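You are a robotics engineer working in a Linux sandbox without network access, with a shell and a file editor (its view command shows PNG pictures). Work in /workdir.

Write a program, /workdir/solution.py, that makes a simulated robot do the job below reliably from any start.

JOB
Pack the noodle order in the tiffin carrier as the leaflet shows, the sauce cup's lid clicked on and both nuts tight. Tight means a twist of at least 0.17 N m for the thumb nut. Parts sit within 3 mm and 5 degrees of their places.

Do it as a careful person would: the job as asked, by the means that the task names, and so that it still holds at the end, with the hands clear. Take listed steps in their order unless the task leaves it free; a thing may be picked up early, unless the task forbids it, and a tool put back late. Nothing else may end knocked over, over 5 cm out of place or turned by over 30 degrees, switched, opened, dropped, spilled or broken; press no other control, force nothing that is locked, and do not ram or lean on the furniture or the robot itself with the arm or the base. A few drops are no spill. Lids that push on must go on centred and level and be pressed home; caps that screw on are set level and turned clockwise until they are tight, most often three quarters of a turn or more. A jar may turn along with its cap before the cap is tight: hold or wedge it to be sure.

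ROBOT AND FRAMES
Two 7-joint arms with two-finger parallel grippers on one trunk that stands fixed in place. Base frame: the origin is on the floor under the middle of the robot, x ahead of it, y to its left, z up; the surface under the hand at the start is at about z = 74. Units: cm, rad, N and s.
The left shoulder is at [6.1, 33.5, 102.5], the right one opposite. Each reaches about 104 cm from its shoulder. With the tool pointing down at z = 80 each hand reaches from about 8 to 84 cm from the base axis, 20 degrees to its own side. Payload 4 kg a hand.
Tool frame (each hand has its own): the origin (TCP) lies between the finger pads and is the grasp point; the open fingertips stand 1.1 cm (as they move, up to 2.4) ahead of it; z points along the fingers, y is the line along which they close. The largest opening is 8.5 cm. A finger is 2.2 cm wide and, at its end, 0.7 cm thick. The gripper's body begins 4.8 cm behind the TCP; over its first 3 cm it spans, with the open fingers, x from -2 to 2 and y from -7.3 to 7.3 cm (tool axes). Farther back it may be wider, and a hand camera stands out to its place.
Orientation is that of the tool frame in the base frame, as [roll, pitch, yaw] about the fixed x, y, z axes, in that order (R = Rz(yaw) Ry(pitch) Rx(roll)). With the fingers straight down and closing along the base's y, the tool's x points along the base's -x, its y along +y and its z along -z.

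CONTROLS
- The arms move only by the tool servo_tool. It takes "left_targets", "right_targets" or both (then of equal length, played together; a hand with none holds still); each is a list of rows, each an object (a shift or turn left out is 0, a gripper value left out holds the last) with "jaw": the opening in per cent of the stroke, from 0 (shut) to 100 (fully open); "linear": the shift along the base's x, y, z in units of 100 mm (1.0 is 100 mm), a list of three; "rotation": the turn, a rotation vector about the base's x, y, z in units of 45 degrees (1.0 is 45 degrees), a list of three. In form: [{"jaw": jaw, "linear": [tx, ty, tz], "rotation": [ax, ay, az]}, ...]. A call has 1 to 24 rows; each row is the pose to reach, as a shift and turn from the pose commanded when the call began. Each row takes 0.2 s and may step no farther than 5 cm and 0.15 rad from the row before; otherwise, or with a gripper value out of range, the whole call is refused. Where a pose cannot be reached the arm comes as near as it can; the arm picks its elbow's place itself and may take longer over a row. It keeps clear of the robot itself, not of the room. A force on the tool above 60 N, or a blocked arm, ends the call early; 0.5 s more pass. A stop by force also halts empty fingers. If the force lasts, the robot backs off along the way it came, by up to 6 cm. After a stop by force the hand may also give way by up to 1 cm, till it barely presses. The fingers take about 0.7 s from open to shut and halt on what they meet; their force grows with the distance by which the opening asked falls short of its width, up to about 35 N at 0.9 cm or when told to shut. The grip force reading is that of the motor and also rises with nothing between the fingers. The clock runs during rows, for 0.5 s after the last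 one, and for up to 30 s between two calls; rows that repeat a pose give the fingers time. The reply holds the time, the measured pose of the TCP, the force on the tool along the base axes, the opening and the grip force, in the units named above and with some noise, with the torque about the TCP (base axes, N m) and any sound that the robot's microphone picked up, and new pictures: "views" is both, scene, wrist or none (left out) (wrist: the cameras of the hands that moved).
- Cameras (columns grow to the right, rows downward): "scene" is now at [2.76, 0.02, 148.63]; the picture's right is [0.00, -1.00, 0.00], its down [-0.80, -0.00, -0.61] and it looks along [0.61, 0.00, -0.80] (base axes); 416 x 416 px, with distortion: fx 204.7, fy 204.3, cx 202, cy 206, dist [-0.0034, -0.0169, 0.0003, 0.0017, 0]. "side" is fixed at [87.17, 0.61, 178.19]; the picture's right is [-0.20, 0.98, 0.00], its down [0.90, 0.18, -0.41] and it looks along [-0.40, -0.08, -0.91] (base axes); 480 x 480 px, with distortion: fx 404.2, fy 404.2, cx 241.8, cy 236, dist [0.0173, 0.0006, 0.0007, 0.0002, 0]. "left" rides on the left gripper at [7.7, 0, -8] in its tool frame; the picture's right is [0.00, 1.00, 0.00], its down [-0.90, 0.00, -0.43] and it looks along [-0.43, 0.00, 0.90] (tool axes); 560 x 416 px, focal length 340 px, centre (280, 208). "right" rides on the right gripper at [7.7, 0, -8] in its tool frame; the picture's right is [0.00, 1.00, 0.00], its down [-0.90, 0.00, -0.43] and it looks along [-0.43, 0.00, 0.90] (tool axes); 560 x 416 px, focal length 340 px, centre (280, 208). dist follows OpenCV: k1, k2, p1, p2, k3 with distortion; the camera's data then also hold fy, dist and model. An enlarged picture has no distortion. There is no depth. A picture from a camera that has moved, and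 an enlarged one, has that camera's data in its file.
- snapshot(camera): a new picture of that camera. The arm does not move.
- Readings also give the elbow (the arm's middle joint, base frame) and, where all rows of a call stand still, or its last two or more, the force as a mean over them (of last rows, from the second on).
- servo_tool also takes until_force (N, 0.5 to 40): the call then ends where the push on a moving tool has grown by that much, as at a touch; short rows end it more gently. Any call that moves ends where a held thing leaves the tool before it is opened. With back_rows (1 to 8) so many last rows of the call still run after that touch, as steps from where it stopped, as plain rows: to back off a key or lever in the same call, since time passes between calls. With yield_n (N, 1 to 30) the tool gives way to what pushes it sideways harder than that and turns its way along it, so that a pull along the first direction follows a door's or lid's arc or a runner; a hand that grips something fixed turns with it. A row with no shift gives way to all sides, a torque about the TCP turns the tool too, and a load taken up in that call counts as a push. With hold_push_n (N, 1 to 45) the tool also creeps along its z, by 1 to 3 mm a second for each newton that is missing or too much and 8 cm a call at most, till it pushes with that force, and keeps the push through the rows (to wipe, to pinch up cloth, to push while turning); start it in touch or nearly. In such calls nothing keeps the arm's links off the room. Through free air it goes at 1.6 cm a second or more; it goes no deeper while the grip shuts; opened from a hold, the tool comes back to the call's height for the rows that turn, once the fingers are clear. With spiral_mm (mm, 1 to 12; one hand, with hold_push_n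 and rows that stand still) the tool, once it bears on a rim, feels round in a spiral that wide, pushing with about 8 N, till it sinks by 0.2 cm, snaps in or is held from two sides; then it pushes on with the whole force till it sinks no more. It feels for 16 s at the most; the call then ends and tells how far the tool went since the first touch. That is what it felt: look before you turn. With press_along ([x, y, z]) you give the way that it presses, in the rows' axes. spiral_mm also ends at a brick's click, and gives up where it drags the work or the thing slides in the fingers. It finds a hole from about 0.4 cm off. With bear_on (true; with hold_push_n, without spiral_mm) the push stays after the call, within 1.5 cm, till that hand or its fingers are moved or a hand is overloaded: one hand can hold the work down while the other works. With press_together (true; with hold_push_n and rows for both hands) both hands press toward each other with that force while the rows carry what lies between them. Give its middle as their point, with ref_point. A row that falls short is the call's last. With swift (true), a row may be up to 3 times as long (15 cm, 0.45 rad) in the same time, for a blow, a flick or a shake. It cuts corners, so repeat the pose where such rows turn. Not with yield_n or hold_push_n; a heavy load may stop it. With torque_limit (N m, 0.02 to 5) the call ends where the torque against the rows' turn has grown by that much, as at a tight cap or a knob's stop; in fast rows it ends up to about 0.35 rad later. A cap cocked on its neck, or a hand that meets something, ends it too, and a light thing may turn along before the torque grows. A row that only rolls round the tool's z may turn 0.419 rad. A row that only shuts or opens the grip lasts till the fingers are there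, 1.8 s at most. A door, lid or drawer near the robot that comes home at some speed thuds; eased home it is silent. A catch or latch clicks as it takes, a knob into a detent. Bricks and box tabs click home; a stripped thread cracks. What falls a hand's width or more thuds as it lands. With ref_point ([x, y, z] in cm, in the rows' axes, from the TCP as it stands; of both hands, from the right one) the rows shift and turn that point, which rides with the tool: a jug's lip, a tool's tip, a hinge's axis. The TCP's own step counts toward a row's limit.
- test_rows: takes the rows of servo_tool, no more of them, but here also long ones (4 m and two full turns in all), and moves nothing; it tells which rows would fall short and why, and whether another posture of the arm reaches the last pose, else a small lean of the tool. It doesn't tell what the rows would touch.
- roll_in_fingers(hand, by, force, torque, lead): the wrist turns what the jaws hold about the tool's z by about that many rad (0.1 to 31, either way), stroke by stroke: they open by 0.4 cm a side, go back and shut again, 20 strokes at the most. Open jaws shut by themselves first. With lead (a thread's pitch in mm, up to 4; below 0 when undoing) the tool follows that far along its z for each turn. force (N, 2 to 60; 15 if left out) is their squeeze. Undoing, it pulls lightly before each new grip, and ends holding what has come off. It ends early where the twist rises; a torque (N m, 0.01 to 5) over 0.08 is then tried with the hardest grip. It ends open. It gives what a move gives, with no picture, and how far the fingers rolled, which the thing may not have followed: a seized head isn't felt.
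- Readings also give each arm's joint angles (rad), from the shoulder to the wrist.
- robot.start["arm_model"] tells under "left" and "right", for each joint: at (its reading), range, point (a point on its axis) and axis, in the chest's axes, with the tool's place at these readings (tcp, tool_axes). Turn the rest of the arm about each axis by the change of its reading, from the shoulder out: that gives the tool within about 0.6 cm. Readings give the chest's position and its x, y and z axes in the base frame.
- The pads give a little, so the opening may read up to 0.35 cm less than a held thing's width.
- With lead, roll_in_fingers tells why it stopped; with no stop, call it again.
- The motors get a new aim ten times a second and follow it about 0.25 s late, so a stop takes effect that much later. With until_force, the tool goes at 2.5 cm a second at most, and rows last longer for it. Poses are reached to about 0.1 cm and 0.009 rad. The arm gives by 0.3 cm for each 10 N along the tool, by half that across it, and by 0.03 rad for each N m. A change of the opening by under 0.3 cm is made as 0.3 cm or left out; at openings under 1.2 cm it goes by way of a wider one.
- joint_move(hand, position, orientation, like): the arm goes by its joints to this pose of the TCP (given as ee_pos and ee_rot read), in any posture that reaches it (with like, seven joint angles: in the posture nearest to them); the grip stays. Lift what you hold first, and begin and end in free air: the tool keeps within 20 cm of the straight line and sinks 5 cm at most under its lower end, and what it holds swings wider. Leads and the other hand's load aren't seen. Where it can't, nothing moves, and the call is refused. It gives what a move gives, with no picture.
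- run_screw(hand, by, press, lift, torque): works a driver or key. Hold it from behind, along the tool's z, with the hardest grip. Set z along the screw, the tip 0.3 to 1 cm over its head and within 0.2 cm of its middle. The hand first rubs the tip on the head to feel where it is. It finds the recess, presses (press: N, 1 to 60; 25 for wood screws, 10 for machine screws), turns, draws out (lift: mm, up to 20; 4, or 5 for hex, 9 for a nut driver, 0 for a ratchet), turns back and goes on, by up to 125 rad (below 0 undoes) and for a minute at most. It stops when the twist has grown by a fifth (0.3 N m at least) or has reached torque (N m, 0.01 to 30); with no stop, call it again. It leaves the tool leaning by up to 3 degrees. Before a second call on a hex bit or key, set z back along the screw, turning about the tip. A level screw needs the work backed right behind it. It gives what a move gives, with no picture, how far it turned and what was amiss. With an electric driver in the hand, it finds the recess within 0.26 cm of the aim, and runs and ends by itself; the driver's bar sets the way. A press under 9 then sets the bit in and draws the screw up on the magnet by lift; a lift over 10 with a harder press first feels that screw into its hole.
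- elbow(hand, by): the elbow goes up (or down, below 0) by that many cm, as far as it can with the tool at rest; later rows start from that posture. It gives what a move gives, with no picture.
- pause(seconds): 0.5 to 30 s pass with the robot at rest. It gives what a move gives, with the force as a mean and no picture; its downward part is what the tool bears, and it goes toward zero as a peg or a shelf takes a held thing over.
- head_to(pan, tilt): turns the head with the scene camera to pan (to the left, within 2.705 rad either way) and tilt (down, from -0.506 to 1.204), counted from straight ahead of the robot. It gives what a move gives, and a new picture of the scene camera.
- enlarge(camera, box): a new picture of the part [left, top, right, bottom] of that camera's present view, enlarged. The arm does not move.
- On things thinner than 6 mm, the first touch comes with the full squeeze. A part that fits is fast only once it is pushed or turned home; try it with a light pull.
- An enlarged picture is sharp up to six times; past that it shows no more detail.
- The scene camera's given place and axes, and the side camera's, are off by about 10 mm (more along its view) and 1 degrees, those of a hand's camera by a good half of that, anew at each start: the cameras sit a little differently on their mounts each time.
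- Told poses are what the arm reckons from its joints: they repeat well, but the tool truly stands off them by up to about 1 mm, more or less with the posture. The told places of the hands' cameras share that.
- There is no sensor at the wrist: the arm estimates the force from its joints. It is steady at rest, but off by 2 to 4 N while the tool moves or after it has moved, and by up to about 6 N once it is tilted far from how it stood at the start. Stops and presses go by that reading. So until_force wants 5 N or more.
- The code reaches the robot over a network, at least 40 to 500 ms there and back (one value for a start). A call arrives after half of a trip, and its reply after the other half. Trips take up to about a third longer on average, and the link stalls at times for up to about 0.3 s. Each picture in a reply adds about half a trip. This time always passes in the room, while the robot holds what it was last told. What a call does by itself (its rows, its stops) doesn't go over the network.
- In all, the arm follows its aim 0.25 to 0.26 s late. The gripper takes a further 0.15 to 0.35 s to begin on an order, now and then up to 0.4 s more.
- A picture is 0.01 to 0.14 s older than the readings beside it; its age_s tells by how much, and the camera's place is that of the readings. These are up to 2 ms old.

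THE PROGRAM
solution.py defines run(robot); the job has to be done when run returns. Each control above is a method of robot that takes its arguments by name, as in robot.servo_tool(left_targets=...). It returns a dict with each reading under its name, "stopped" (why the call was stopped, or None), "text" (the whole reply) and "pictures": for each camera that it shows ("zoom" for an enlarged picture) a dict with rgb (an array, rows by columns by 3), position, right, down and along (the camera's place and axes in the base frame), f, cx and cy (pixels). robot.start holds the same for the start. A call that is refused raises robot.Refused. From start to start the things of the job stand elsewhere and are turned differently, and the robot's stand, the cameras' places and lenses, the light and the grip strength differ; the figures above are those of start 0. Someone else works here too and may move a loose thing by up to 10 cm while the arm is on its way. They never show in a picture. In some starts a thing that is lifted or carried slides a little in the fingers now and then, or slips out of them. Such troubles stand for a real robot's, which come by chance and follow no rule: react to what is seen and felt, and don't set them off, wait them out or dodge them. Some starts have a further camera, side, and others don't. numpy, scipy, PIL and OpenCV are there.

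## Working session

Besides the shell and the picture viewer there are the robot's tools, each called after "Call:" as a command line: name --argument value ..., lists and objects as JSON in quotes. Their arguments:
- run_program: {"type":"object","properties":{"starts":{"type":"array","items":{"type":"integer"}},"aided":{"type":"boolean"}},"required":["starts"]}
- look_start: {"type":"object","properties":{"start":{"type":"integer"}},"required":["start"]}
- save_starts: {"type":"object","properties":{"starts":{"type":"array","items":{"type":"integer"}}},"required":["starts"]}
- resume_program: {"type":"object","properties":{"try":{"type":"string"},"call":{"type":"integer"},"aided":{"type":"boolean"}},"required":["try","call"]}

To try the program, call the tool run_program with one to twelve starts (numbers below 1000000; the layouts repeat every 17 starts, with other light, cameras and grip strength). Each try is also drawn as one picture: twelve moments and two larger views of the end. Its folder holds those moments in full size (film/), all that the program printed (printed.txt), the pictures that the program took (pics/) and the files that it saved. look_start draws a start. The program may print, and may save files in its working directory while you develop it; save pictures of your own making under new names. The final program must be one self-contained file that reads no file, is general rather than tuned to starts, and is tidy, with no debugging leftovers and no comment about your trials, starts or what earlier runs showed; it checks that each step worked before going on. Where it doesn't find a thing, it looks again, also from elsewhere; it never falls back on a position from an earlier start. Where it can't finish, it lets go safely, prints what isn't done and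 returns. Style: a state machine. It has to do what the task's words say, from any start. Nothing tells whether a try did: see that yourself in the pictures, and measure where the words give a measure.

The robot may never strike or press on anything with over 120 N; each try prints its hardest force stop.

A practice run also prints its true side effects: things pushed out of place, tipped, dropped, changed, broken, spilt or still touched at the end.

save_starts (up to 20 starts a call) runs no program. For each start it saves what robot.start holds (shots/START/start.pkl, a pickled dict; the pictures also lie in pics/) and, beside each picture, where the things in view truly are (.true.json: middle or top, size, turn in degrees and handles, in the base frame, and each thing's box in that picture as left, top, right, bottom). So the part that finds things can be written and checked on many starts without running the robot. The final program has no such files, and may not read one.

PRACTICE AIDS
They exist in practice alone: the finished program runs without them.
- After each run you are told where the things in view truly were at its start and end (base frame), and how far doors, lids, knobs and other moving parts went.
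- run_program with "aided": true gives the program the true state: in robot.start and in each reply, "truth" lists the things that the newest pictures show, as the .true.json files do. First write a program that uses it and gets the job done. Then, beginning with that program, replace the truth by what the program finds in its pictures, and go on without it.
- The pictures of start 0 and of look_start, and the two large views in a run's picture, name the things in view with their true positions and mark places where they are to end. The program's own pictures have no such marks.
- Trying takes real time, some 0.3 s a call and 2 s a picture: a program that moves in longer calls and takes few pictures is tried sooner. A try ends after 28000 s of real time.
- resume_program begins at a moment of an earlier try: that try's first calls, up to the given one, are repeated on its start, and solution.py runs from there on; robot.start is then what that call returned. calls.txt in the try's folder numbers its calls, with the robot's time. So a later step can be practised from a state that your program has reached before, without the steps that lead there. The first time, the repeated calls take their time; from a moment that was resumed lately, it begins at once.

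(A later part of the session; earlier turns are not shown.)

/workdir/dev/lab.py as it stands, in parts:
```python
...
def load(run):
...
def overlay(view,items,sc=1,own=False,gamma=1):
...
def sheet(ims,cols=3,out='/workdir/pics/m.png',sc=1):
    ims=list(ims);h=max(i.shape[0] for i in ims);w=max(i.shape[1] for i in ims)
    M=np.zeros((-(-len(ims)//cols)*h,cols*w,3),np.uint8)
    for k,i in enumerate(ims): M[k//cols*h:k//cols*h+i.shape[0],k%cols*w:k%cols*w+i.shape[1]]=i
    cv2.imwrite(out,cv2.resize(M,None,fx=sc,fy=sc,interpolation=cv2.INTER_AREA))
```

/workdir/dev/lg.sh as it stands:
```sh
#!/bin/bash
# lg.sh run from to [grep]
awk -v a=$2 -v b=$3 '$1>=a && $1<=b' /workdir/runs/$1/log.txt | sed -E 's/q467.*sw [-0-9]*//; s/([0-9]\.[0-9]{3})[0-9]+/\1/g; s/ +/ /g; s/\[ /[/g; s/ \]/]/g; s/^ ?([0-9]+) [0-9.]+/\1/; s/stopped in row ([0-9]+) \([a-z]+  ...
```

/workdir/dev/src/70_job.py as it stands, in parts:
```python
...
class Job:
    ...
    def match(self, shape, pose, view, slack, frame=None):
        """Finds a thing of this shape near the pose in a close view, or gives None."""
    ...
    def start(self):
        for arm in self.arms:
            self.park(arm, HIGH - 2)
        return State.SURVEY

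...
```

```bash
cd /workdir; for s in 0 2 3 4 5 6 8 10 13; do echo "--- $s"; awk '/== TAKE noodle/{f=1} f{print} /== SET_IN|== SET_DOWN|SETBACK/{f=0}' runs/028_start$s/log.txt | grep -E 'match|TRUTH|op [45]\.|SETB' | sed -E 's/q467.*sw [-0-9]*//; s/ +/ /g; s/ lean \[[^]]*\]//; s/ Tz [-0-9.]+//' | cut -c1-150; done
```

```text
--- 0
 150 308.6 match 0.56 <41.80 -14.83 74.00 yaw -105.0 tilt 0.0> moved [-0.28 -0.1 -0.39] [-0. 0. -0.]
 150 308.6 match 0.60 <41.85 -14.77 74.08 yaw -105.0 tilt 0.0> moved [-0.23 -0.03 -0.32] [-0. -0. -0.]
 150 308.6 TRUTH noodle nest [41.9, -14.6, 75.9] 68.0 14 [73.7, 78.1]
 153 315.1 r servo [ 41.8 -14.89 77.03] yaw -104.7 F [-1.53 -0.36 2.39] op 5.16 4.9 
 154 316.6 r servo [ 41.83 -14.85 79.02] yaw -104.7 F [-1.3 0.4 -1.6] op 5.16 4.3 
--- 2
 155 260.7 match 0.88 <55.09 -13.20 74.90 yaw -105.0 tilt 0.0> moved [-0.16 0.12 0.18] [-0. -0. -0.]
 155 260.7 TRUTH noodle nest [55.1, -13.2, 76.2] -31.0 0 [74.8, 77.7]
 158 265.9 r servo [ 55.02 -13.14 77.96] yaw -104.8 F [-0.26 -1.39 2.47] op 5.08 3.9 
 159 267.1 r servo [ 55.06 -13.21 79.98] yaw -104.8 F [ 0.9 -1.3 -0.7] op 5.08 4.1 
--- 3
 152 269.4 match 0.48 <37.33 -2.79 74.18 yaw -180.0 tilt 0.0> moved [-0.1 0.22 -0.12] [-0. -0. 0.]
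 152 269.4 match 0.75 <37.20 -2.72 73.99 yaw -180.0 tilt 0.0> moved [-0.23 0.28 -0.31] [-0. -0. 0.]
 152 269.4 TRUTH noodle nest [37.5, -2.9, 75.9] -135.0 14 [73.6, 78.2]
 155 274.9 r servo [37.25 -2.65 77.09] yaw 179.9 F [-0.69 -0.56 -0.05] op 5.08 5.1 
 156 276.2 r servo [37.19 -2.7 79.08] yaw 179.9 F [ 0. 0.5 -1.8] op 5.08 4.7 
--- 4
 151 279.3 match 0.83 <45.86 -7.97 74.94 yaw 165.0 tilt 0.0> moved [0.02 0.13 0.04] [-0. 0. 0.]
 151 279.3 TRUTH noodle nest [45.8, -8.0, 76.2] -110.0 0 [74.8, 77.7]
 154 284.6 r servo [45.9 -7.99 78.03] yaw 164.7 F [0.45 0.27 0.39] op 5.16 4.0 
 155 285.9 r servo [45.84 -8. 79.95] yaw 164.7 F [ 1. 0.6 -1.5] op 5.13 4.0 
--- 5
 143 247.4 match 0.92 <50.25 -11.13 74.92 yaw 150.0 tilt 0.0> moved [-0.01 0.02 0.15] [-0. 0. 0.]
 143 247.4 TRUTH noodle nest [50.3, -11.1, 76.2] -91.0 0 [74.8, 77.7]
 146 252.3 r servo [ 50.29 -11.13 77.97] yaw 149.8 F [-0.42 0.54 0.33] op 5.12 5.4 
 147 253.5 r servo [ 50.27 -11.1 79.94] yaw 149.8 F [ 0.1 -0.3 -2.5] op 5.08 5.8 
--- 6
 125 214.7 match 0.81 <43.99 -11.32 74.85 yaw -180.0 tilt 0.0> moved [ 0.13 -0. 0.13] [ 0. -0. -0.]
 125 214.7 TRUTH noodle nest [44.0, -11.3, 76.2] 171.0 0 [74.8, 77.7]
 128 220.1 r servo [ 43.93 -11.32 77.93] yaw 180.0 F [-0.04 -0.32 0.1 ] op 5.13 3.9 
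 129 221.3 r servo [ 44.04 -11.34 79.94] yaw 180.0 F [-0.6 -0.6 -1.7] op 5.13 5.0 
 143 242.1 match 0.94 <44.25 -11.38 74.79 yaw -180.0 tilt 0.0> moved [ 0.25 -0.06 -0.07] [-0. 0. 0.]
 143 242.1 TRUTH noodle nest [44.2, -11.4, 76.2] 172.0 0 [74.8, 77.7]
 146 247.6 r servo [ 44.22 -11.39 77.9 ] yaw 179.9 F [-1.69 0.81 -0.14] op 5.13 4.2 
 147 248.9 r servo [ 44.26 -11.44 79.89] yaw 179.9 F [-0.6 0.8 -1.8] op 5.13 4.4 
--- 8
 152 282.6 match 0.65 <56.07 -8.83 74.35 yaw 105.0 tilt 0.0> moved [ 0.09 -0.08 0.27] [ 0. 0. -0.]
 152 282.6 match 0.88 <56.00 -8.68 74.23 yaw 105.0 tilt 0.0> moved [0.02 0.07 0.15] [-0. 0. -0.]
 152 282.6 TRUTH noodle nest [55.9, -8.7, 75.4] 173.0 0 [74.0, 76.9]
 155 288.3 r servo [56. -8.69 77.27] yaw 105.0 F [0.55 0.23 0.9 ] op 5.13 4.1 
 156 289.6 r servo [55.97 -8.64 79.31] yaw 105.0 F [ 1.7 0.3 -1.7] op 5.13 4.2 
--- 10
 147 254.8 match 0.88 <48.47 -10.41 74.96 yaw 165.0 tilt 0.0> moved [ 0.02 -0.03 0.15] [0. 0. 0.]
 147 254.8 TRUTH noodle nest [48.4, -10.4, 76.2] 81.0 0 [74.8, 77.7]
 150 259.9 r servo [ 48.51 -10.41 77.98] yaw 165.1 F [-0.5 -0.17 1.44] op 5.08 5.2 
 151 261.0 r servo [ 48.51 -10.45 80. ] yaw 165.1 F [ 1. -0.4 0.5] op 5.08 4.4 
--- 13
 129 222.6 match 0.52 <40.80 -12.95 73.97 yaw -180.0 tilt 0.0> moved [-0.24 -0.15 -0.38] [ 0. -0. 0.]
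 129 222.6 match 0.54 <40.79 -12.95 73.96 yaw 180.0 tilt 0.0> moved [-0.24 -0.15 -0.39] [-0. -0. -0.]
 129 222.6 TRUTH noodle nest [41.1, -13.0, 76.0] 171.0 18 [73.8, 78.2]
 132 227.5 r servo [ 40.86 -12.93 77.01] yaw 179.9 F [ 0.22 -0.1 0.07] op 5.15 6.4 
 133 228.6 r servo [ 40.81 -12.93 78.99] yaw -180.0 F [-1. 0.8 -0.7] op 5.15 6.0 
 147 248.2 match 0.62 <41.57 -12.86 73.16 yaw -180.0 tilt 0.0> moved [ 0.77 0.09 -0.81] [-0. -0. 0.]
 147 248.2 match 0.77 <41.39 -12.83 72.91 yaw -180.0 tilt 0.0> moved [ 0.59 0.12 -1.06] [ 0. -0. 0.]
 147 248.2 TRUTH noodle nest [42.8, -13.0, 76.0] 170.0 20 [73.7, 78.3]
 149 254.3 match 0.83 <42.63 -13.35 73.41 yaw -90.0 tilt 0.0> moved [ 1.24 -0.53 0.49] [0. 0. 0.]
 149 254.3 TRUTH noodle nest [42.7, -13.0, 76.0] 170.0 20 [73.7, 78.3]
 151 258.6 match 0.88 <57.94 -5.60 74.00 yaw 87.3 tilt 0.0> moved [-0.02 0.01 0. ] [ 0. 0. -0.05]
 151 258.6 TRUTH tiffin frame [58.0, -5.7, 83.6] 87.0 0 [74.0, 93.3]
 152 258.6 match 0.95 <57.93 -5.61 79.60 yaw 87.1 tilt 0.1> moved [-0. -0.01 0. ] [0. 0. 0.]
 152 258.6 TRUTH yellow tin [58.0, -5.7, 82.2] -93.0 0 [79.6, 84.8]
 154 263.9 match 0.83 <42.74 -12.94 74.31 yaw 90.0 tilt 0.0> moved [0.11 0.41 0.9 ] [ 0. -0. 0.]
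 154 263.9 TRUTH noodle nest [42.7, -13.0, 76.0] 170.0 20 [73.7, 78.3]
 157 268.8 r servo [ 42.8 -12.94 77.43] yaw 90.1 F [-0.42 0.47 -0.3 ] op 5.33 1.7 stopped in row 5 (right hand): the held thing left the tool; the com
 157 268.8 SETBACK a part slipped out of the right hand
 166 283.9 match 0.65 <42.35 -13.02 73.79 yaw -180.0 tilt 0.0> moved [-0.39 -0.07 -0.52] [-0. -0. -0.]
 166 283.9 match 0.73 <42.41 -13.11 73.81 yaw -180.0 tilt 0.0> moved [-0.33 -0.17 -0.5 ] [-0. -0. 0.]
 166 283.9 TRUTH noodle nest [42.8, -13.1, 76.0] 170.0 19 [73.7, 78.3]
 169 289.4 r servo [ 42.34 -13.04 76.89] yaw 179.9 F [-1.57 -0.59 0.76] op 5.15 7.6 
 170 290.6 r servo [ 42.32 -13.05 78.83] yaw 179.9 F [-1.3 1.1 -0.7] op 5.15 6.9 
```

```bash
cd /workdir/dev; cat > /tmp/v1.py <<'E'
from lab import *
ims=[]
for run,calls in (('028_start16',(168,180,210,245)),('028_start13',(129,154,166)),('028_start0',(150,)),('028_start5',(143,))):
    V=load(run)
    for v in V:
        if v.call in calls:
            t=[t for t in v.truth if t['name']=='noodle nest'][0]
            print(run,v.call,t)
            ims.append(overlay(v,[]))
sheet(ims,3,sc=.75)
E
python3 /tmp/v1.py 2>&1 | cut -c1-330 || PYTHONPATH=. python3 /tmp/v1.py
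```

```text
Traceback (most recent call last):
  File "/tmp/v1.py", line 1, in <module>
    from lab import *
ModuleNotFoundError: No module named 'lab'
```

```bash
cd /workdir/dev; export PYTHONPATH=/workdir/dev; python3 /tmp/v1.py 2>&1 | cut -c1-330
```

```text
Traceback (most recent call last):
  File "/tmp/v1.py", line 1, in <module>
    from lab import *
  File "/workdir/dev/lab.py", line 10, in <module>
    exec(compile(_src,'/tmp/all_src.py','exec'))
    ~~~~^^^^^^^^^^^^^^^^^^^^^^^^^^^^^^^^^^^^^^^^
  File "/tmp/all_src.py", line 7, in <module>
    import cv2
ModuleNotFoundError: No module named 'cv2'
```

View /workdir/pics/m.png

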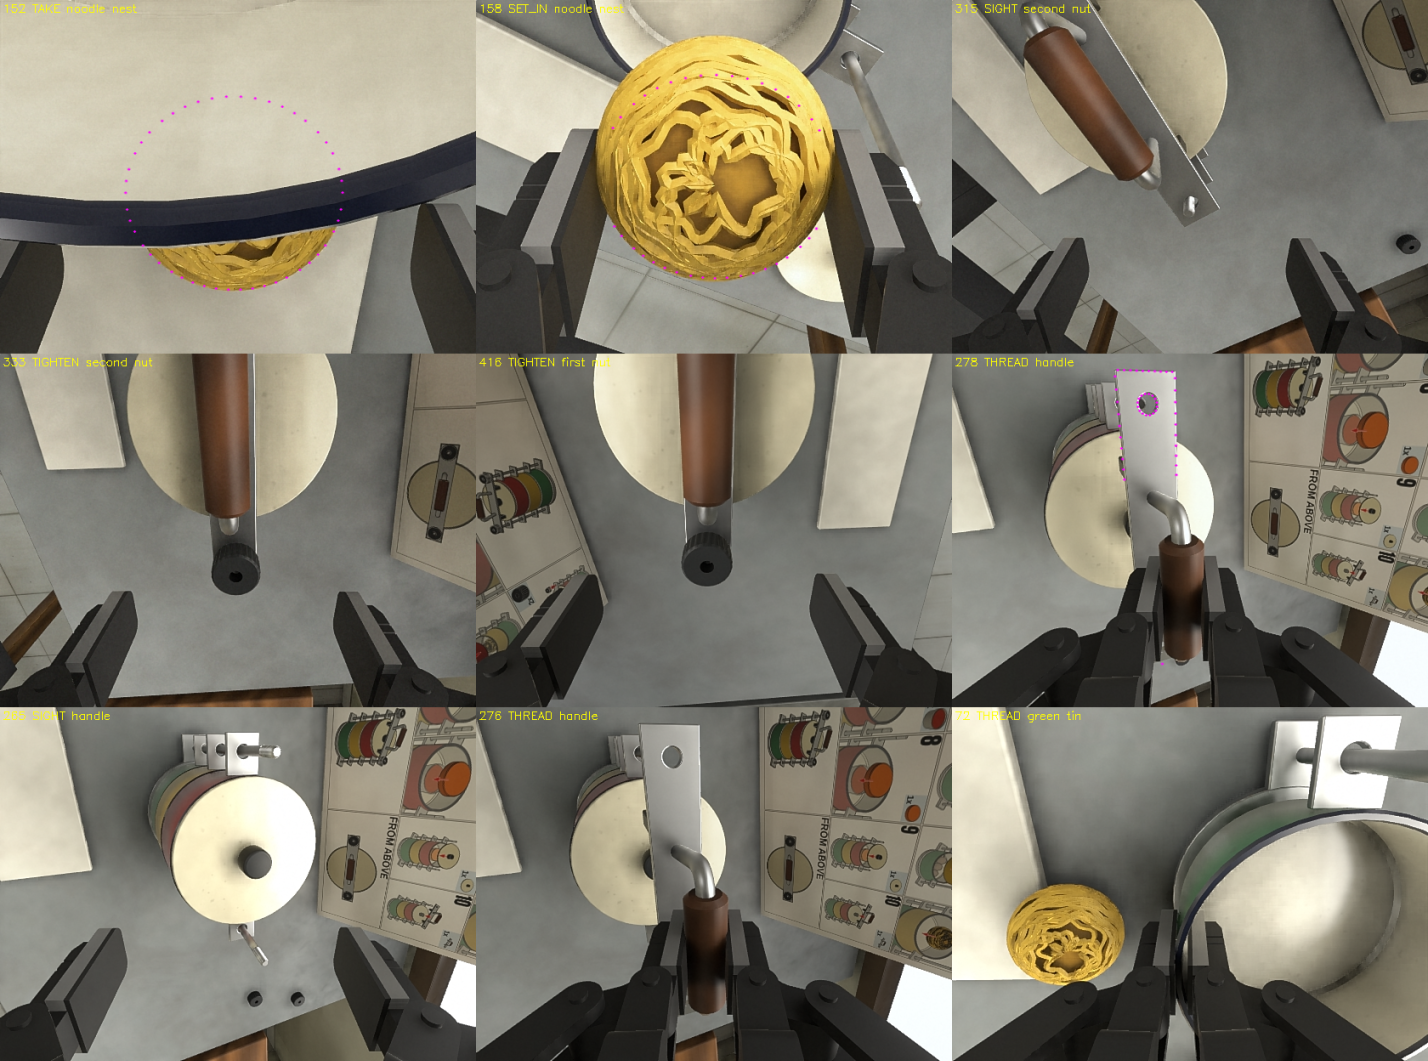

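```bash
cd /workdir/dev; echo $PYTHONPATH; cat > /workdir/dev/py <<'E'
#!/bin/bash
cd /workdir/dev; PYTHONPATH=/workdir/dev:/tmp:$PYTHONPATH exec python3 "$@"
E
chmod +x py; ./py /tmp/v1.py 2>&1 | cut -c1-330
```

```text
028_start16 168 {'name': 'noodle nest', 'centre': [53.9, -5.1, 76.2], 'size': [5.3, 5.2, 2.9], 'yaw': -171.0, 'tilt': 0, 'foot_top_z': [74.8, 77.7]}
028_start16 180 {'name': 'noodle nest', 'centre': [53.8, -5.1, 76.2], 'size': [5.3, 5.2, 2.9], 'yaw': -171.0, 'tilt': 0, 'foot_top_z': [74.8, 77.7]}
028_start16 210 {'name': 'noodle nest', 'centre': [53.8, -5.1, 76.2], 'size': [5.3, 5.2, 2.9], 'yaw': -171.0, 'tilt': 0, 'foot_top_z': [74.8, 77.7]}
028_start16 245 {'name': 'noodle nest', 'centre': [53.8, -5.3, 76.2], 'size': [5.3, 5.2, 2.9], 'yaw': -171.0, 'tilt': 0, 'foot_top_z': [74.8, 77.7]}
028_start13 129 {'name': 'noodle nest', 'centre': [41.1, -13.0, 76.0], 'size': [5.3, 5.2, 2.9], 'yaw': 171.0, 'tilt': 18, 'foot_top_z': [73.8, 78.2]}
028_start13 154 {'name': 'noodle nest', 'centre': [42.7, -13.0, 76.0], 'size': [5.3, 5.2, 2.9], 'yaw': 170.0, 'tilt': 20, 'foot_top_z': [73.7, 78.3]}
028_start13 166 {'name': 'noodle nest', 'centre': [42.8, -13.1, 76.0], 'size': [5.3, 5.2, 2.9], 'yaw': 170.0, 'tilt': 19, 'foot_top_z': [73.7, 78.3]}
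028_start0 150 {'name': 'noodle nest', 'centre': [41.9, -14.6, 75.9], 'size': [5.3, 5.2, 2.9], 'yaw': 68.0, 'tilt': 14, 'foot_top_z': [73.7, 78.1]}
028_start5 143 {'name': 'noodle nest', 'centre': [50.3, -11.1, 76.2], 'size': [5.3, 5.2, 2.9], 'yaw': -91.0, 'tilt': 0, 'foot_top_z': [74.8, 77.7]}
```

View /workdir/pics/m.png

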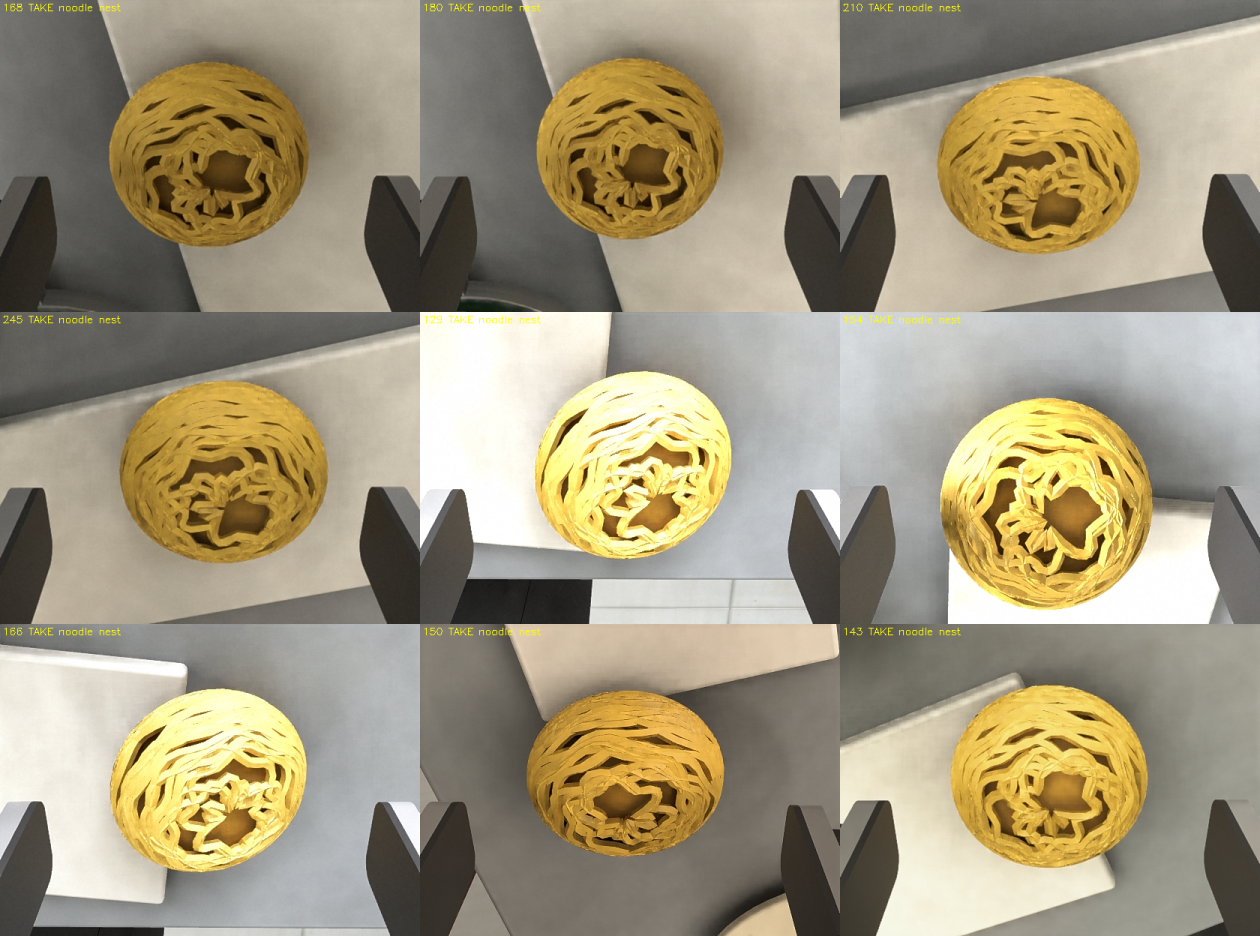

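```bash
cd /workdir; sed -n 166,174p runs/028_start16/calls.txt | cut -c1-250; echo; W=200 dev/lg.sh 028_start13 129 200 | head -90
```

```text
166 331.5 s enlarge
167 337.2 s servo_tool
168 337.5 s enlarge
169 338.9 s servo_tool
170 340.8 s servo_tool
171 343.7 s servo_tool
172 345.0 s pause
173 346.3 s pause
174 348.5 s servo_tool

129 match 0.52 <40.80 -12.95 73.97 yaw -180.0 tilt 0.0> moved [-0.24 -0.15 -0.38] [0. -0. 0.]
129 match 0.54 <40.79 -12.95 73.96 yaw 180.0 tilt 0.0> moved [-0.24 -0.15 -0.39] [-0. -0. -0.]
129 TRUTH noodle nest [41.1, -13.0, 76.0] 171.0 18 [73.8, 78.2]
130 r [40.77 -12.94 79.27] yaw -180.0 F [-0.7 -0.1 -0.9] op 7.49 0.0 
131 r [40.86 -12.92 76.94] yaw 179.9 F [0.1 -0.4 -1.] op 7.49 0.0 
132 r [40.86 -12.93 77.01] yaw 179.9 F [0.22 -0.1 0.07] op 5.15 6.4 
133 r [40.81 -12.93 78.99] yaw -180.0 F [-1. 0.8 -0.7] op 5.15 6.0 
133 == SET_IN noodle nest
134 r [58.01 -5.62 97.58] yaw -153.0 F [-1.6 0.5 -0.8] op 5.15 6.5 
135 match 0.53 <57.48 -5.86 94.38 yaw -153.0 tilt 1.7> moved [-0.46 -0.2 -0.16] [-0.54 1.2 -0.01]
135 match 0.66 <56.39 -6.31 93.54 yaw -152.9 tilt 3.7> moved [-1.55 -0.64 -1.] [0.3 -3.96 0.03]
135 TRUTH noodle nest [58.2, -5.6, 96.6] -162.0 18 [94.3, 98.9]
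136 guard 0.83 [0.03 -0.02 -0.] 261
136 aim <57.93 -5.58 80.33 yaw -152.7 tilt 0.0> askew 0.069 gap -0.90
136 SETBACK the noodle nest has slid too far in the fingers
136 == RECOVER noodle nest
137 l pause [40.01 42.03 105.99] yaw -92.6 F [-0.04 -1.62 -0.93] op 8.48 0.1 
138 r pause [57.97 -5.62 97.62] yaw -153.1 F [-1.62 0.43 -0.89] op 5.15 6.2 
138 == SET_DOWN noodle nest
139 r [42.85 -13.2 79.88] yaw -179.9 F [-0.7 0.1 -0.8] op 5.15 6.2 
140 r [42.7 -13.11 77.59] yaw -179.9 F [-0.5 -0.2 -1.] op 5.15 6.2 
140 load at <40.74 -12.86 73.65 yaw -179.9 tilt 0.3> wanted 73.67
141 r [42.69 -13.1 77.71] yaw -179.9 F [-0.28 -0.16 -0.44] op 6.03 0.1 
142 r [42.73 -13.15 80.22] yaw -179.9 F [-0.7 1. -0.2] op 6.03 0.0 
142 plan right packs <40.80 -12.95 73.97 yaw -180.0 tilt 0.0> -> <57.93 -5.58 80.33 yaw -152.7 tilt 0.0> lean 0 7.45
142 == SIGHT noodle nest
143 r [57.95 -5.61 97.67] yaw -152.9 F [-1.6 0. -0.9] op 8.53 0.0 
144 match 0.87 <57.96 -5.61 74.00 yaw 87.3 tilt 0.0> moved [0.03 -0.03 -0.] [0. -0. 0.03]
144 TRUTH tiffin frame [58.0, -5.7, 83.6] 87.0 0 [74.0, 93.3]
145 match 0.94 <57.95 -5.61 79.60 yaw 87.1 tilt 0.1> moved [-0.01 -0. 0.] [-0. -0. -0.02]
145 TRUTH yellow tin [58.0, -5.7, 82.2] -93.0 0 [79.6, 84.8]
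145 == TAKE noodle nest
146 r [40.75 -12.91 79.14] yaw -179.8 F [-0.2 1. -1.] op 7.44 0.0 
147 match 0.62 <41.57 -12.86 73.16 yaw -180.0 tilt 0.0> moved [0.77 0.09 -0.81] [-0. -0. 0.]
147 match 0.77 <41.39 -12.83 72.91 yaw -180.0 tilt 0.0> moved [0.59 0.12 -1.06] [0. -0. 0.]
147 TRUTH noodle nest [42.8, -13.0, 76.0] 170.0 20 [73.7, 78.3]
147 plan right <41.39 -12.83 72.91 yaw -90.0 tilt 0.0> -> <60.50 -33.00 74.00 yaw 180.0 tilt 0.0> lean 20 7.45
147 == TAKE noodle nest
148 r [41.38 -12.94 78.42] yaw -90.0 F [0.3 0.1 0.8] op 7.44 0.1 
149 match 0.83 <42.63 -13.35 73.41 yaw -90.0 tilt 0.0> moved [1.24 -0.53 0.49] [0. 0. 0.]
149 TRUTH noodle nest [42.7, -13.0, 76.0] 170.0 20 [73.7, 78.3]
149 plan right packs <42.63 -13.35 73.41 yaw 90.0 tilt 0.0> -> <57.95 -5.61 80.33 yaw -152.7 tilt 0.0> lean 0 7.45
149 == SIGHT noodle nest
150 r [57.98 -5.57 97.59] yaw -152.3 F [-1.5 -0.1 0.4] op 8.53 0.0 
151 match 0.88 <57.94 -5.60 74.00 yaw 87.3 tilt 0.0> moved [-0.02 0.01 0.] [0. 0. -0.05]
151 TRUTH tiffin frame [58.0, -5.7, 83.6] 87.0 0 [74.0, 93.3]
152 match 0.95 <57.93 -5.61 79.60 yaw 87.1 tilt 0.1> moved [-0. -0.01 0.] [0. 0. 0.]
152 TRUTH yellow tin [58.0, -5.7, 82.2] -93.0 0 [79.6, 84.8]
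152 == TAKE noodle nest
153 r [42.6 -13.41 78.62] yaw 89.7 F [-0.8 -0.2 -1.5] op 7.44 0.1 
154 match 0.83 <42.74 -12.94 74.31 yaw 90.0 tilt 0.0> moved [0.11 0.41 0.9] [0. -0. 0.]
154 TRUTH noodle nest [42.7, -13.0, 76.0] 170.0 20 [73.7, 78.3]
155 r [42.75 -12.91 79.56] yaw 90.2 F [-1.2 0.9 -0.1] op 7.44 0.0 
156 r [42.78 -12.95 77.32] yaw 90.2 F [-0.5 0.6 -0.7] op 7.44 0.1 
157 r [42.8 -12.94 77.43] yaw 90.1 F [-0.42 0.47 -0.3] op 5.33 1.7 S5 the held thing left the tool; the commanded pose is now the measured one
157 SETBACK a part slipped out of the right hand
157 == RECOVER noodle nest
158 l pause [40.01 42.03 105.99] yaw -92.6 F [0.23 -0.94 -1.78] op 8.48 0.0 
159 r pause [42.8 -12.94 77.44] yaw 90.1 F [-0.39 0.4 -0.96] op 4.99 1.3 
160 r [42.8 -12.94 77.44] yaw 90.1 F [-0.4 0.48 -0.75] op 5.88 0.1 
161 r [39.96 -42. 106.01] yaw 90.2 F [0. 0.1 1.9] op 5.88 0.0 
161 plan right packs <42.74 -12.94 74.31 yaw -180.0 tilt 0.0> -> <57.93 -5.61 80.33 yaw -152.7 tilt 0.0> lean 0 7.45
161 == SIGHT noodle nest
162 r [57.96 -5.65 97.56] yaw -153.1 F [-1. 0.1 0.3] op 8.53 0.1 
163 match 0.85 <57.91 -5.59 74.00 yaw 87.4 tilt 0.0> moved [-0.03 0.01 -0.] [-0. 0. 0.09]
163 TRUTH tiffin frame [58.0, -5.7, 83.6] 87.0 0 [74.0, 93.3]
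164 match 0.93 <57.92 -5.60 79.60 yaw 86.8 tilt 0.1> moved [0.02 0.01 -0.] [-0. -0. -0.35]
164 TRUTH yellow tin [58.0, -5.7, 82.2] -93.0 0 [79.6, 84.8]
164 == TAKE noodle nest
165 r [42.74 -12.92 79.59] yaw -179.6 F [-0.4 0.8 -0.7] op 7.44 0.1 
166 match 0.65 <42.35 -13.02 73.79 yaw -180.0 tilt 0.0> moved [-0.39 -0.07 -0.52] [-0. -0. -0.]
166 match 0.73 <42.41 -13.11 73.81 yaw -180.0 tilt 0.0> moved [-0.33 -0.17 -0.5] [-0. -0. 0.]
166 TRUTH noodle nest [42.8, -13.1, 76.0] 170.0 19 [73.7, 78.3]
167 r [42.35 -12.95 79.] yaw 179.9 F [-0.6 2.2 -1.9] op 7.44 0.1 
168 r [42.32 -13.06 76.84] yaw 179.9 F [-1.4 -0.5 -0.8] op 7.44 0.1 
169 r [42.34 -13.04 76.89] yaw 179.9 F [-1.57 -0.59 0.76] op 5.15 7.6 
170 r [42.32 -13.05 78.83] yaw 179.9 F [-1.3 1.1 -0.7] op 5.15 6.9 
170 == SET_IN noodle nest
171 r [57.93 -5.64 97.65] yaw -152.6 F [-0.1 0.6 0.3] op 5.15 6.7 
172 match 0.57 <57.98 -5.67 94.70 yaw -152.6 tilt 3.4> moved [0.04 -0.03 0.15] [-1.45 3.03 -0.01]
172 match 0.72 <56.63 -6.22 93.65 yaw -152.6 tilt 0.5> moved [-1.32 -0.58 -0.9] [0.29 -0.41 0.01]
172 TRUTH noodle nest [58.3, -5.5, 96.8] -162.0 19 [94.5, 99.1]
173 guard 0.87 [0.05 -0.01 -0.] 256
173 aim <57.92 -5.60 80.33 yaw -152.7 tilt 0.0> askew 0.009 gap 0.03
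174 r [59.29 -4.98 86.87] yaw -152.7 F [-0.8 0.9 -1.] op 5.15 6.9 
175 r [59.18 -5.03 84.17] yaw -152.7 F [-0.1 0.7 -0.7] op 5.15 6.6 
175 load at <57.84 -5.60 80.18 yaw -152.7 tilt 0.2> wanted 80.18
176 r [59.19 -5.03 84.18] yaw -152.7 F [-0.14 0.7 -0.46] op 6.11 0.1 
177 r [59.26 -5.05 86.79] yaw -152.7 F [-1.6 2.8 -0.8] op 6.11 0.0 
177 == CHECK noodle nest
```

```bash
cd /workdir; cat dev/build.py; ls dev; for s in 0 2 3 4 5 6 8 9 10 13 16; do echo -n "$s: "; grep -E 'op 0\.[45]' runs/028_start$s/log.txt | sed -E 's/.*op ([0-9.]+) ([0-9.]+).*/\2/' | sed -n '3p;30p' | tr '\n' ' '; echo; done; echo; W=200 dev/lg.sh 028_start9 95 135
```

```text
import sys,glob,re
# build.py [final] [test.py]
final='final' in sys.argv
extra=[a for a in sys.argv[1:] if a.endswith('.py')]
s=''.join(open(f).read() for f in sorted(glob.glob('/workdir/dev/src/*.py'))+extra)
if final:
    s='\n'.join(l for l in s.split('\n') if not l.rstrip().endswith('#D'))
    s=re.sub(r'\n{4,}','\n\n\n',s).strip('\n')+'\n'
open('/workdir/solution.py','w').write(s)
compile(s,'solution.py','exec')
G.pkl
G2.pkl
G_cam.pkl
G_ee.pkl
G_eepos.pkl
a1.py
base.py
build.py
c1.py
c2.py
c3.py
c4.py
c5.py
col.py
d1.py
data.py
dims.py
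g1.py
g2.py
g3.py
g4.py
g5.py
grip1.py
kin.py
lab.py
lay.py
lay2.py
layouts.pkl
leaf.py
lg.sh
m1.py
mont.py
mounts.pkl
mounts2.pkl
mounts3.pkl
off.py
p1.py
p2.py
py
src
src_old
t_cal.py
t_data.py
t_mech.py
t_n2.py
t_nut.py
t_q.py
tab.py
v1.py
vw.py
0: 32.4 32.5 
2: 36.3 34.5 
3: 41.9 
4: 20.6 
5: 23.3 
6: 18.3 
8: 25.0 
9: 26.4 
10: 33.8 
13: 35.4 
16: 36.6 

95 l [60.14 1.8 97.95] yaw 126.9 F [2.1 0.7 0.9] op 3.48 0.2 
96 l [60.14 1.7 82.27] yaw 126.9 F [-0.2 3.1 -0.5] op 3.48 0.0 
97 l [60.08 1.8 79.34] yaw 126.9 F [0. 0.7 0.4] op 3.48 0.0 
98 l [60.09 1.8 79.37] yaw 126.9 F [0.15 0.87 0.57] op 2.39 3.0 
99 l [59.98 1.69 79.39] yaw 125.9 F [-1.2 2.3 -0.7] op 2.39 2.7 
100 l [59.98 1.7 79.39] yaw 125.9 F [-1.2 2.3 -0.7] op 2.39 1.9 
101 l [59.99 1.7 79.39] yaw 125.9 F [-1.04 2.26 -0.77] op 3.48 0.1 
102 l [59.95 1.69 81.71] yaw 125.9 F [0.5 2.7 -1.6] op 3.48 0.0 
102 == CHECK skewer
103 l [59.96 1.71 97.9] yaw 125.8 F [0.9 2.1 -1.6] op 8.47 0.0 
104 match 0.65 <59.86 1.52 75.51 yaw 110.9 tilt 0.0> moved [-0.1 -0.18 -0.02] [-0. 0. 3.19]
104 match 0.68 <59.87 1.52 75.53 yaw 110.9 tilt 0.0> moved [-0.09 -0.18 0.] [-0. 0. 3.2]
104 TRUTH meatball skewer [60.0, 1.6, 76.8] 107.0 0 [75.5, 78.1]
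104 ERROR skewer <-0.13 0.14 -0.02 yaw 3.2 tilt 0.0> base <59.95 1.68 74.85 yaw 108.2 tilt 0.5>
104 TRUTH green tin [60.0, 1.6, 77.4] 108.0 0 [74.8, 80.0]
104 == CORRECT skewer
105 l [59.87 1.5 97.94] yaw 129.5 F [1.1 1.7 0.1] op 3.51 0.1 
106 l [59.82 1.53 82.34] yaw 128.9 F [0.9 2.9 -0.8] op 3.51 0.0 
107 l [59.91 1.56 79.31] yaw 129.0 F [0.7 2.9 0.5] op 3.51 0.0 
108 l [59.92 1.56 79.35] yaw 129.0 F [0.34 3.29 0.35] op 2.43 1.9 
109 l [59.91 1.68 79.34] yaw 126.1 F [0.4 0.7 -0.1] op 2.43 2.1 
110 l [60. 1.68 79.42] yaw 126.1 F [-0.4 -0.6 1.] op 2.43 2.0 
111 l [59.98 1.66 79.37] yaw 126.2 F [0.51 2.18 -0.94] op 3.48 0.0 
112 l [59.97 1.68 81.8] yaw 126.2 F [0.1 2.3 -1.4] op 3.48 0.1 
112 == CHECK skewer
113 l [59.92 1.69 97.88] yaw 126.2 F [0.6 1.3 -1.3] op 8.51 0.1 
114 match 0.64 <59.82 1.58 75.54 yaw 108.3 tilt 0.0> moved [-0.13 -0.1 0.01] [0. -0. 0.58]
114 match 0.62 <59.72 1.48 75.51 yaw 105.0 tilt 0.0> moved [-0.23 -0.21 -0.02] [-0. 0. -2.73]
114 TRUTH meatball skewer [60.0, 1.6, 76.8] 104.0 0 [75.5, 78.1]
114 ERROR skewer <-0.10 0.15 0.01 yaw 0.6 tilt 0.0> base <59.94 1.72 74.85 yaw 108.2 tilt 0.5>
114 TRUTH green tin [60.0, 1.6, 77.4] 108.0 0 [74.8, 80.0]
114 == CORRECT skewer
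115 l [59.82 1.56 97.86] yaw 126.2 F [1.3 0.4 -0.2] op 3.55 0.1 
116 l [59.89 1.58 82.41] yaw 126.6 F [0.8 1. 0.] op 3.55 0.1 
117 l [59.78 1.6 79.33] yaw 126.6 F [-0.7 2.6 0.6] op 3.55 0.1 
118 l [59.78 1.6 79.35] yaw 126.6 F [-0.6 2.27 0.75] op 2.49 0.9 S5 the held thing left the tool; the commanded pose is now the measured one
118 SETBACK a part slipped out of the left hand
118 == RECOVER skewer
119 l pause [59.78 1.61 79.34] yaw 126.6 F [-0.54 2.15 0.69] op 2.43 2.6 
120 r pause [39.99 -41.98 106.03] yaw -74.9 F [-0.34 -0.39 -0.65] op 8.47 0.2 
121 l [59.78 1.61 79.34] yaw 126.6 F [-0.57 2.21 0.71] op 3.29 0.1 
122 l [39.98 42.04 106.04] yaw 126.7 F [0.7 0.2 -1.2] op 3.29 0.0 
122 == SURVEY skewer
123 l [39.96 39.73 105.98] yaw -131.7 F [0.1 2.4 -0.1] op 8.51 0.0 
124 l [40.05 38.11 106.03] yaw -45.3 F [0. 2.4 0.8] op 8.51 0.0 
126 l [63.02 37.93 105.97] yaw -35.1 F [0.1 1. -1.5] op 8.51 0.1 
128 l [57.96 14.01 105.98] yaw -40.0 F [-0.5 1.6 -0.3] op 8.51 0.0 
130 l [37.96 14. 106.07] yaw -54.8 F [0.7 2.7 -0.3] op 8.51 0.1 
132 l [40. 42.06 105.92] yaw -54.7 F [-0.9 0.9 -1.3] op 8.51 0.0 
133 r [40.03 -44.03 105.99] yaw 161.3 F [0. -0.3 -1.5] op 8.47 0.1 
134 r [40. -46.04 106.04] yaw 45.0 F [-0.7 0.4 -1.7] op 8.47 0.1 
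```

```bash
cd /workdir; L=1 W=220 dev/lg.sh 028_start7 44 66 | grep -v candidate; grep -E 'q467' runs/028_start7/log.txt | sed -n '30,36p' | cut -c1-260
```

```text
44 r [40.02 -41.95 105.95] yaw -74.7 lean [0.01 -0.03] F [0.8 -1. 0.1] Tz 0.01 op 8.53 0.1 
45 l [43.06 25.59 90.87] yaw -59.8 lean [0.05 -0.08] F [-0.9 -0.3 1.2] Tz -0.02 op 8.53 0.1 
47 l [47.67 27.71 97.99] yaw -135.2 lean [-0.06 0.19] F [-0.2 -0.2 1.2] Tz 0.02 op 8.53 0.1 
49 l [45.49 23.22 90.96] yaw 149.9 lean [-0.04 -0.11] F [-1. -2.5 1.9] Tz 0.01 op 8.53 0.0 
51 l [42.57 18.99 98.07] yaw 74.9 lean [0.05 0.2] F [1.2 -2. 2.2] Tz -0.08 op 8.53 0.0 
52 mount [0.43 0.37 -0.11] [1.4 -6.35 -2.48] change [0.01 0.03 0.] [1.51 -0.7 1.94] [0.72 0.89 0.94 0.92] <43.89 24.12 74.05 yaw 65.8 tilt 0.0>
52 TRUTH green tin [43.9, 24.1, 76.6] 66.0 0 [74.0, 79.2]
52 plan right <61.15 -2.87 74.00 yaw -175.6 tilt 0.0> -> <58.30 -1.50 74.00 yaw -90.0 tilt 0.0> lean 0 2.88
52 == TAKE frame
53 l [39.99 41.98 105.99] yaw 74.9 lean [-0.06 0.23] F [1.3 -0.3 1.9] Tz 0.01 op 8.53 0.1 
54 r [47.74 -21.22 100.82] yaw -177.6 lean [0.01 0.23] F [0.8 -1.8 0.4] Tz -0.09 op 2.89 0.0 
55 r [53.61 -5.65 96.92] yaw 104.8 lean [0.02 -0.09] F [0.9 -1.7 -0.4] Tz 0.02 op 2.89 0.0 right hand out of reach, approached as far as the arm can: row 11 (row 11: joint 1 at its end (1 is at the shoulder); short by 0.
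56 r [53.7 -5.54 96.96] yaw 103.3 lean [0.43 -0.58] F [0.1 -0.9 0.5] Tz -0.10 op 2.89 0.0 right hand out of reach, approached as far as the arm can: row 1 (row 1: joint 1 at its end (1 is at the shoulder); short by 1.0 c
56 SETBACK the right arm fell short
56 == RECOVER frame
57 l pause [39.98 42. 105.96] yaw 74.9 lean [0.03 -0.34] F [-1.42 -0.73 1.11] Tz 0.00 op 8.53 0.1 
58 r pause [53.69 -5.53 96.95] yaw 103.4 lean [0.42 -0.52] F [0.11 -0.84 0.39] Tz -0.09 op 2.89 0.1 
59 r [53.69 -5.53 96.95] yaw 103.4 lean [0.42 -0.52] F [0.08 -0.83 0.36] Tz -0.10 op 3.75 0.0 
60 r [39.95 -42.03 105.96] yaw 103.4 lean [-0.16 0.17] F [-0.2 -1.6 0.7] Tz -0.04 op 3.75 0.0 
61 r elbow [39.96 -42.03 105.99] yaw 103.4 lean [-0.27 0.15] F [1.5 -1. 0.] Tz 0.08 op 3.75 0.0 right hand out of reach, approached as far as the arm can: row 1
61 plan right <61.15 -2.87 74.00 yaw -175.6 tilt 0.0> -> <58.30 -1.50 74.00 yaw -90.0 tilt 0.0> lean 0 2.88
61 == TAKE frame
62 r [53.67 -5.62 97.33] yaw 94.6 lean [0.51 0.13] F [1.3 0.4 0.6] Tz -0.06 op 2.89 0.0 right hand out of reach, approached as far as the arm can: row 11 (row 11: joint 1 at its end (1 is at the shoulder); short by 2.5 c
63 r [53.74 -5.63 97.36] yaw 94.6 lean [0.55 -0.39] F [0.3 0. 0.6] Tz -0.02 op 2.89 0.1 right hand out of reach, approached as far as the arm can: row 1 (row 1: joint 1 at its end (1 is at the shoulder); short by 2.4 cm 
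63 SETBACK the right arm fell short
63 == RECOVER frame
64 l pause [39.98 42. 105.96] yaw 74.9 lean [0.03 -0.34] F [0.14 -0.75 0.88] Tz 0.01 op 8.53 0.0 
65 r pause [53.73 -5.63 97.36] yaw 94.6 lean [0.55 -0.39] F [0.24 0.01 0.53] Tz -0.02 op 2.89 0.0 
66 r [53.73 -5.63 97.36] yaw 94.6 lean [0.55 -0.39] F [0.2 0.02 0.6] Tz -0.02 op 3.75 0.1 
  51  102.6 l servo [42.57 18.99 98.07] yaw 74.9 lean [0.05 0.2 ] F [ 1.2 -2.   2.2] Tz -0.08 op 8.53 0.0 q467 1.75 1.12 1.31 sw -10 
  53  107.6 l servo [ 39.99  41.98 105.99] yaw 74.9 lean [-0.06  0.23] F [ 1.3 -0.3  1.9] Tz 0.01 op 8.53 0.1 q467 1.69 1.34 2.05 sw -3 
  54  111.2 r servo [ 47.74 -21.22 100.82] yaw -177.6 lean [0.01 0.23] F [ 0.8 -1.8  0.4] Tz -0.09 op 2.89 0.0 q467 1.60 1.27 -0.49 sw 19 
  55  114.5 r servo [53.61 -5.65 96.92] yaw 104.8 lean [ 0.02 -0.09] F [ 0.9 -1.7 -0.4] Tz 0.02 op 2.89 0.0 q467 1.25 1.66 -2.48 sw 69 right hand out of reach, approached as far as the arm can: row 11 (row 11: joint 1 at its end (1 is at the shoulder); short b
  56  115.4 r servo [53.7  -5.54 96.96] yaw 103.3 lean [ 0.43 -0.58] F [ 0.1 -0.9  0.5] Tz -0.10 op 2.89 0.0 q467 1.26 1.71 -2.55 sw 75 right hand out of reach, approached as far as the arm can: row 1 (row 1: joint 1 at its end (1 is at the shoulder); short by
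  57  116.6 l pause [ 39.98  42.   105.96] yaw 74.9 lean [ 0.03 -0.34] F [-1.42 -0.73  1.11] Tz 0.00 op 8.53 0.1 q467 1.70 1.33 2.06 sw -3 
  58  117.8 r pause [53.69 -5.53 96.95] yaw 103.4 lean [ 0.42 -0.52] F [ 0.11 -0.84  0.39] Tz -0.09 op 2.89 0.1 q467 1.26 1.71 -2.55 sw 75 
```

```bash
cd /workdir/dev; cat > /tmp/a.py <<'E'
import pickle,re,glob,numpy as np
s=pickle.load(open('/workdir/shots/7/start.pkl','rb'))
for side in ('left','right'):
    m=s['arm_model'][side]
    print(side, m.keys() if isinstance(m,dict) else type(m))
    for j in (m['joints'] if isinstance(m,dict) else m): print('  ',j)
rows=[]
for f in glob.glob('/workdir/runs/02[78]*/log.txt'):
    for l in open(f):
        m=re.match(r'\s*(\d+)\s+[\d.]+ ([lr]) (servo|elbow) \[\s*([-\d.]+)\s+([-\d.]+)\s+([-\d.]+)\s*\] yaw ([-\d.]+).*q467 ([-\d.]+) ([-\d.]+) ([-\d.]+) sw (-?\d+)(.*)',l)
        if m:
            rows.append((1 if m[2]=='l' else -1,float(m[10]),int(m[11])))
            if 'reach' in m[12] and 'start7' not in f: print(f[14:26],m[1],m[2],m[3],m[4],m[5],m[6],m[7],m[8],m[9],m[10],m[11],m[12][50:150])
R=np.array(rows)
for sg in (1,-1):
    for lo in np.arange(-3,3,.5):
        r=R[(R[:,0]==sg)&(R[:,1]>=lo)&(R[:,1]<lo+.5)]
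        if len(r): print(sg,lo,len(r),np.percentile(r[:,2],[0,10,50,90,100]))
E
./py /tmp/a.py
```

```text
left dict_keys(['at', 'range', 'point', 'axis', 'slides', 'tcp', 'tool_axes'])Traceback (most recent call last):
  File "/tmp/a.py", line 6, in <module>
    for j in (m['joints'] if isinstance(m,dict) else m): print('  ',j)
              ~^^^^^^^^^^
KeyError: 'joints'
```

```bash
cd /workdir/dev; sed -i "s/    for j in .*/    [print('  ',k,m[k]) for k in ('at','range','point','axis','tcp','tool_axes')]/" /tmp/a.py; ./py /tmp/a.py; cat kin.py | head -50
```

```text
left dict_keys(['at', 'range', 'point', 'axis', 'slides', 'tcp', 'tool_axes'])
   at [-0.01937, 0.5784, -0.66218, 1.38736, 0.35692, 1.29591, 2.48099]
   range [[-3.05433, 3.05433], [-2.19911, 2.19911], [-3.05433, 3.05433], [0.03491, 2.53073], [-3.05433, 3.05433], [-2.04204, 2.04204], [-3.05433, 3.05433]]
   point [[6.0, 33.0, -12.84], [5.99, 33.54, 0.0], [17.48, 34.4, 17.62], [28.66, 34.11, 35.45], [44.19, 21.3, 30.01], [52.24, 15.04, 27.13], [52.23, 15.02, 10.39]]
   axis [[0.0, 0.0, -1.0], [-0.0193, 0.9998, 0.0], [0.5466, 0.0106, 0.8373], [0.4995, 0.7984, -0.3362], [0.7605, -0.59, -0.2712], [0.613, 0.7901, 0.0001], [0.0003, -0.0001, -1.0]]
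   tcp [52.23, 15.02, -3.82]
   tool_axes [[-1.0, -0.0007, -0.0003], [-0.0007, 1.0, -0.0001], [0.0003, -0.0001, -1.0]]
right dict_keys(['at', 'range', 'point', 'axis', 'slides', 'tcp', 'tool_axes'])
   at [2.09614, -0.62151, 1.44374, 1.65143, 0.6161, 1.5783, 2.46074]
   range [[-3.05433, 3.05433], [-2.19911, 2.19911], [-3.05433, 3.05433], [0.03491, 2.53073], [-3.05433, 3.05433], [-2.04204, 2.04204], [-3.05433, 3.05433]]
   point [[6.0, -33.0, -12.84], [6.47, -32.73, 0.0], [13.16, -43.01, 17.1], [18.98, -53.21, 34.57], [34.91, -39.77, 35.11], [43.17, -33.13, 35.2], [43.17, -33.12, 18.45]]
   axis [[0.0, 0.0, 1.0], [-0.8652, -0.5015, 0.0], [-0.292, 0.5038, -0.8129], [-0.514, 0.6341, 0.5776], [-0.7804, -0.6252, -0.0081], [-0.6252, 0.7804, -0.0003], [-0.0007, -0.0001, 1.0]]
   tcp [43.18, -33.11, 4.25]
   tool_axes [[-1.0, 0.0054, -0.0007], [0.0054, 1.0, 0.0002], [0.0007, 0.0001, -1.0]]
1 -3.0 91 [-4.  1.  6. 18. 30.]
1 -2.5 246 [-2.   2.   8.  15.5 33. ]
1 -2.0 210 [-1.   1.   5.5 21.  33. ]
1 -1.5 186 [-13.   3.  12.  12.  28.]
1 -1.0 296 [-8. -1.  6. 12. 28.]
1 -0.5 141 [-18.  -9.  -7.   8.  20.]
1 0.0 149 [-14. -10.  -6.   0.  15.]
1 0.5 180 [-34. -17. -13.  -3.   8.]
1 1.0 84 [-29.  -18.7 -11.   -1.3   3. ]
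1 1.5 36 [-25.  -23.5 -21.   -2.    0. ]
1 2.0 24 [-28.  -22.8  -9.   -0.3   1. ]
1 2.5 21 [-54. -43. -10.  -4.  -3.]
-1 -3.0 97 [-30. -16.   4.  74.  75.]
-1 -2.5 191 [-44. -16.   2.  17.  76.]
-1 -2.0 225 [-27.  -13.6  -6.    4.   20. ]
-1 -1.5 114 [-25.  -19.   -3.   15.7  43. ]
-1 -1.0 260 [-17.   -8.1   1.    3.   30. ]
-1 -0.5 326 [-13.   -3.5   2.    9.5  42. ]
-1 0.0 380 [-13.   -5.1   1.   15.1  38. ]
-1 0.5 174 [-4.  3. 11. 22. 46.]
-1 1.0 69 [ 0.   2.  16.  27.2 44. ]
-1 1.5 55 [-1.   4.8 19.  22.6 43. ]
-1 2.0 20 [ 2.   2.   5.  31.1 51. ]
-1 2.5 15 [ 5.  10.4 15.  29.8 32. ]
import pickle, numpy as np, math
from scipy.spatial.transform import Rotation as Rot
def fk(m,q):
    R=np.eye(3);t=np.zeros(3);P=[];A=[]
    for i in range(7):
        a=np.array(m['axis'][i]);a/=np.linalg.norm(a);p=np.array(m['point'][i])
        P.append(R@p+t);A.append(R@a)
        Ri=Rot.from_rotvec(a*(q[i]-m['at'][i])).as_matrix()
        t=t+R@(p-Ri@p);R=R@Ri
    return R@np.array(m['tcp'])+t,R@np.array(m['tool_axes']).T,np.array(P),np.array(A)
np.set_printoptions(precision=3,suppress=True,linewidth=150)
for s in (0,1):
  d=pickle.load(open(f'shots/{s}/start.pkl','rb'))
  for side in ('left','right'):
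    m=d['arm_model'][side]
    p,R,P,A=fk(m,np.zeros(7))
    print(side,p,'\n',R,'\n',np.hstack([P,A]))
```

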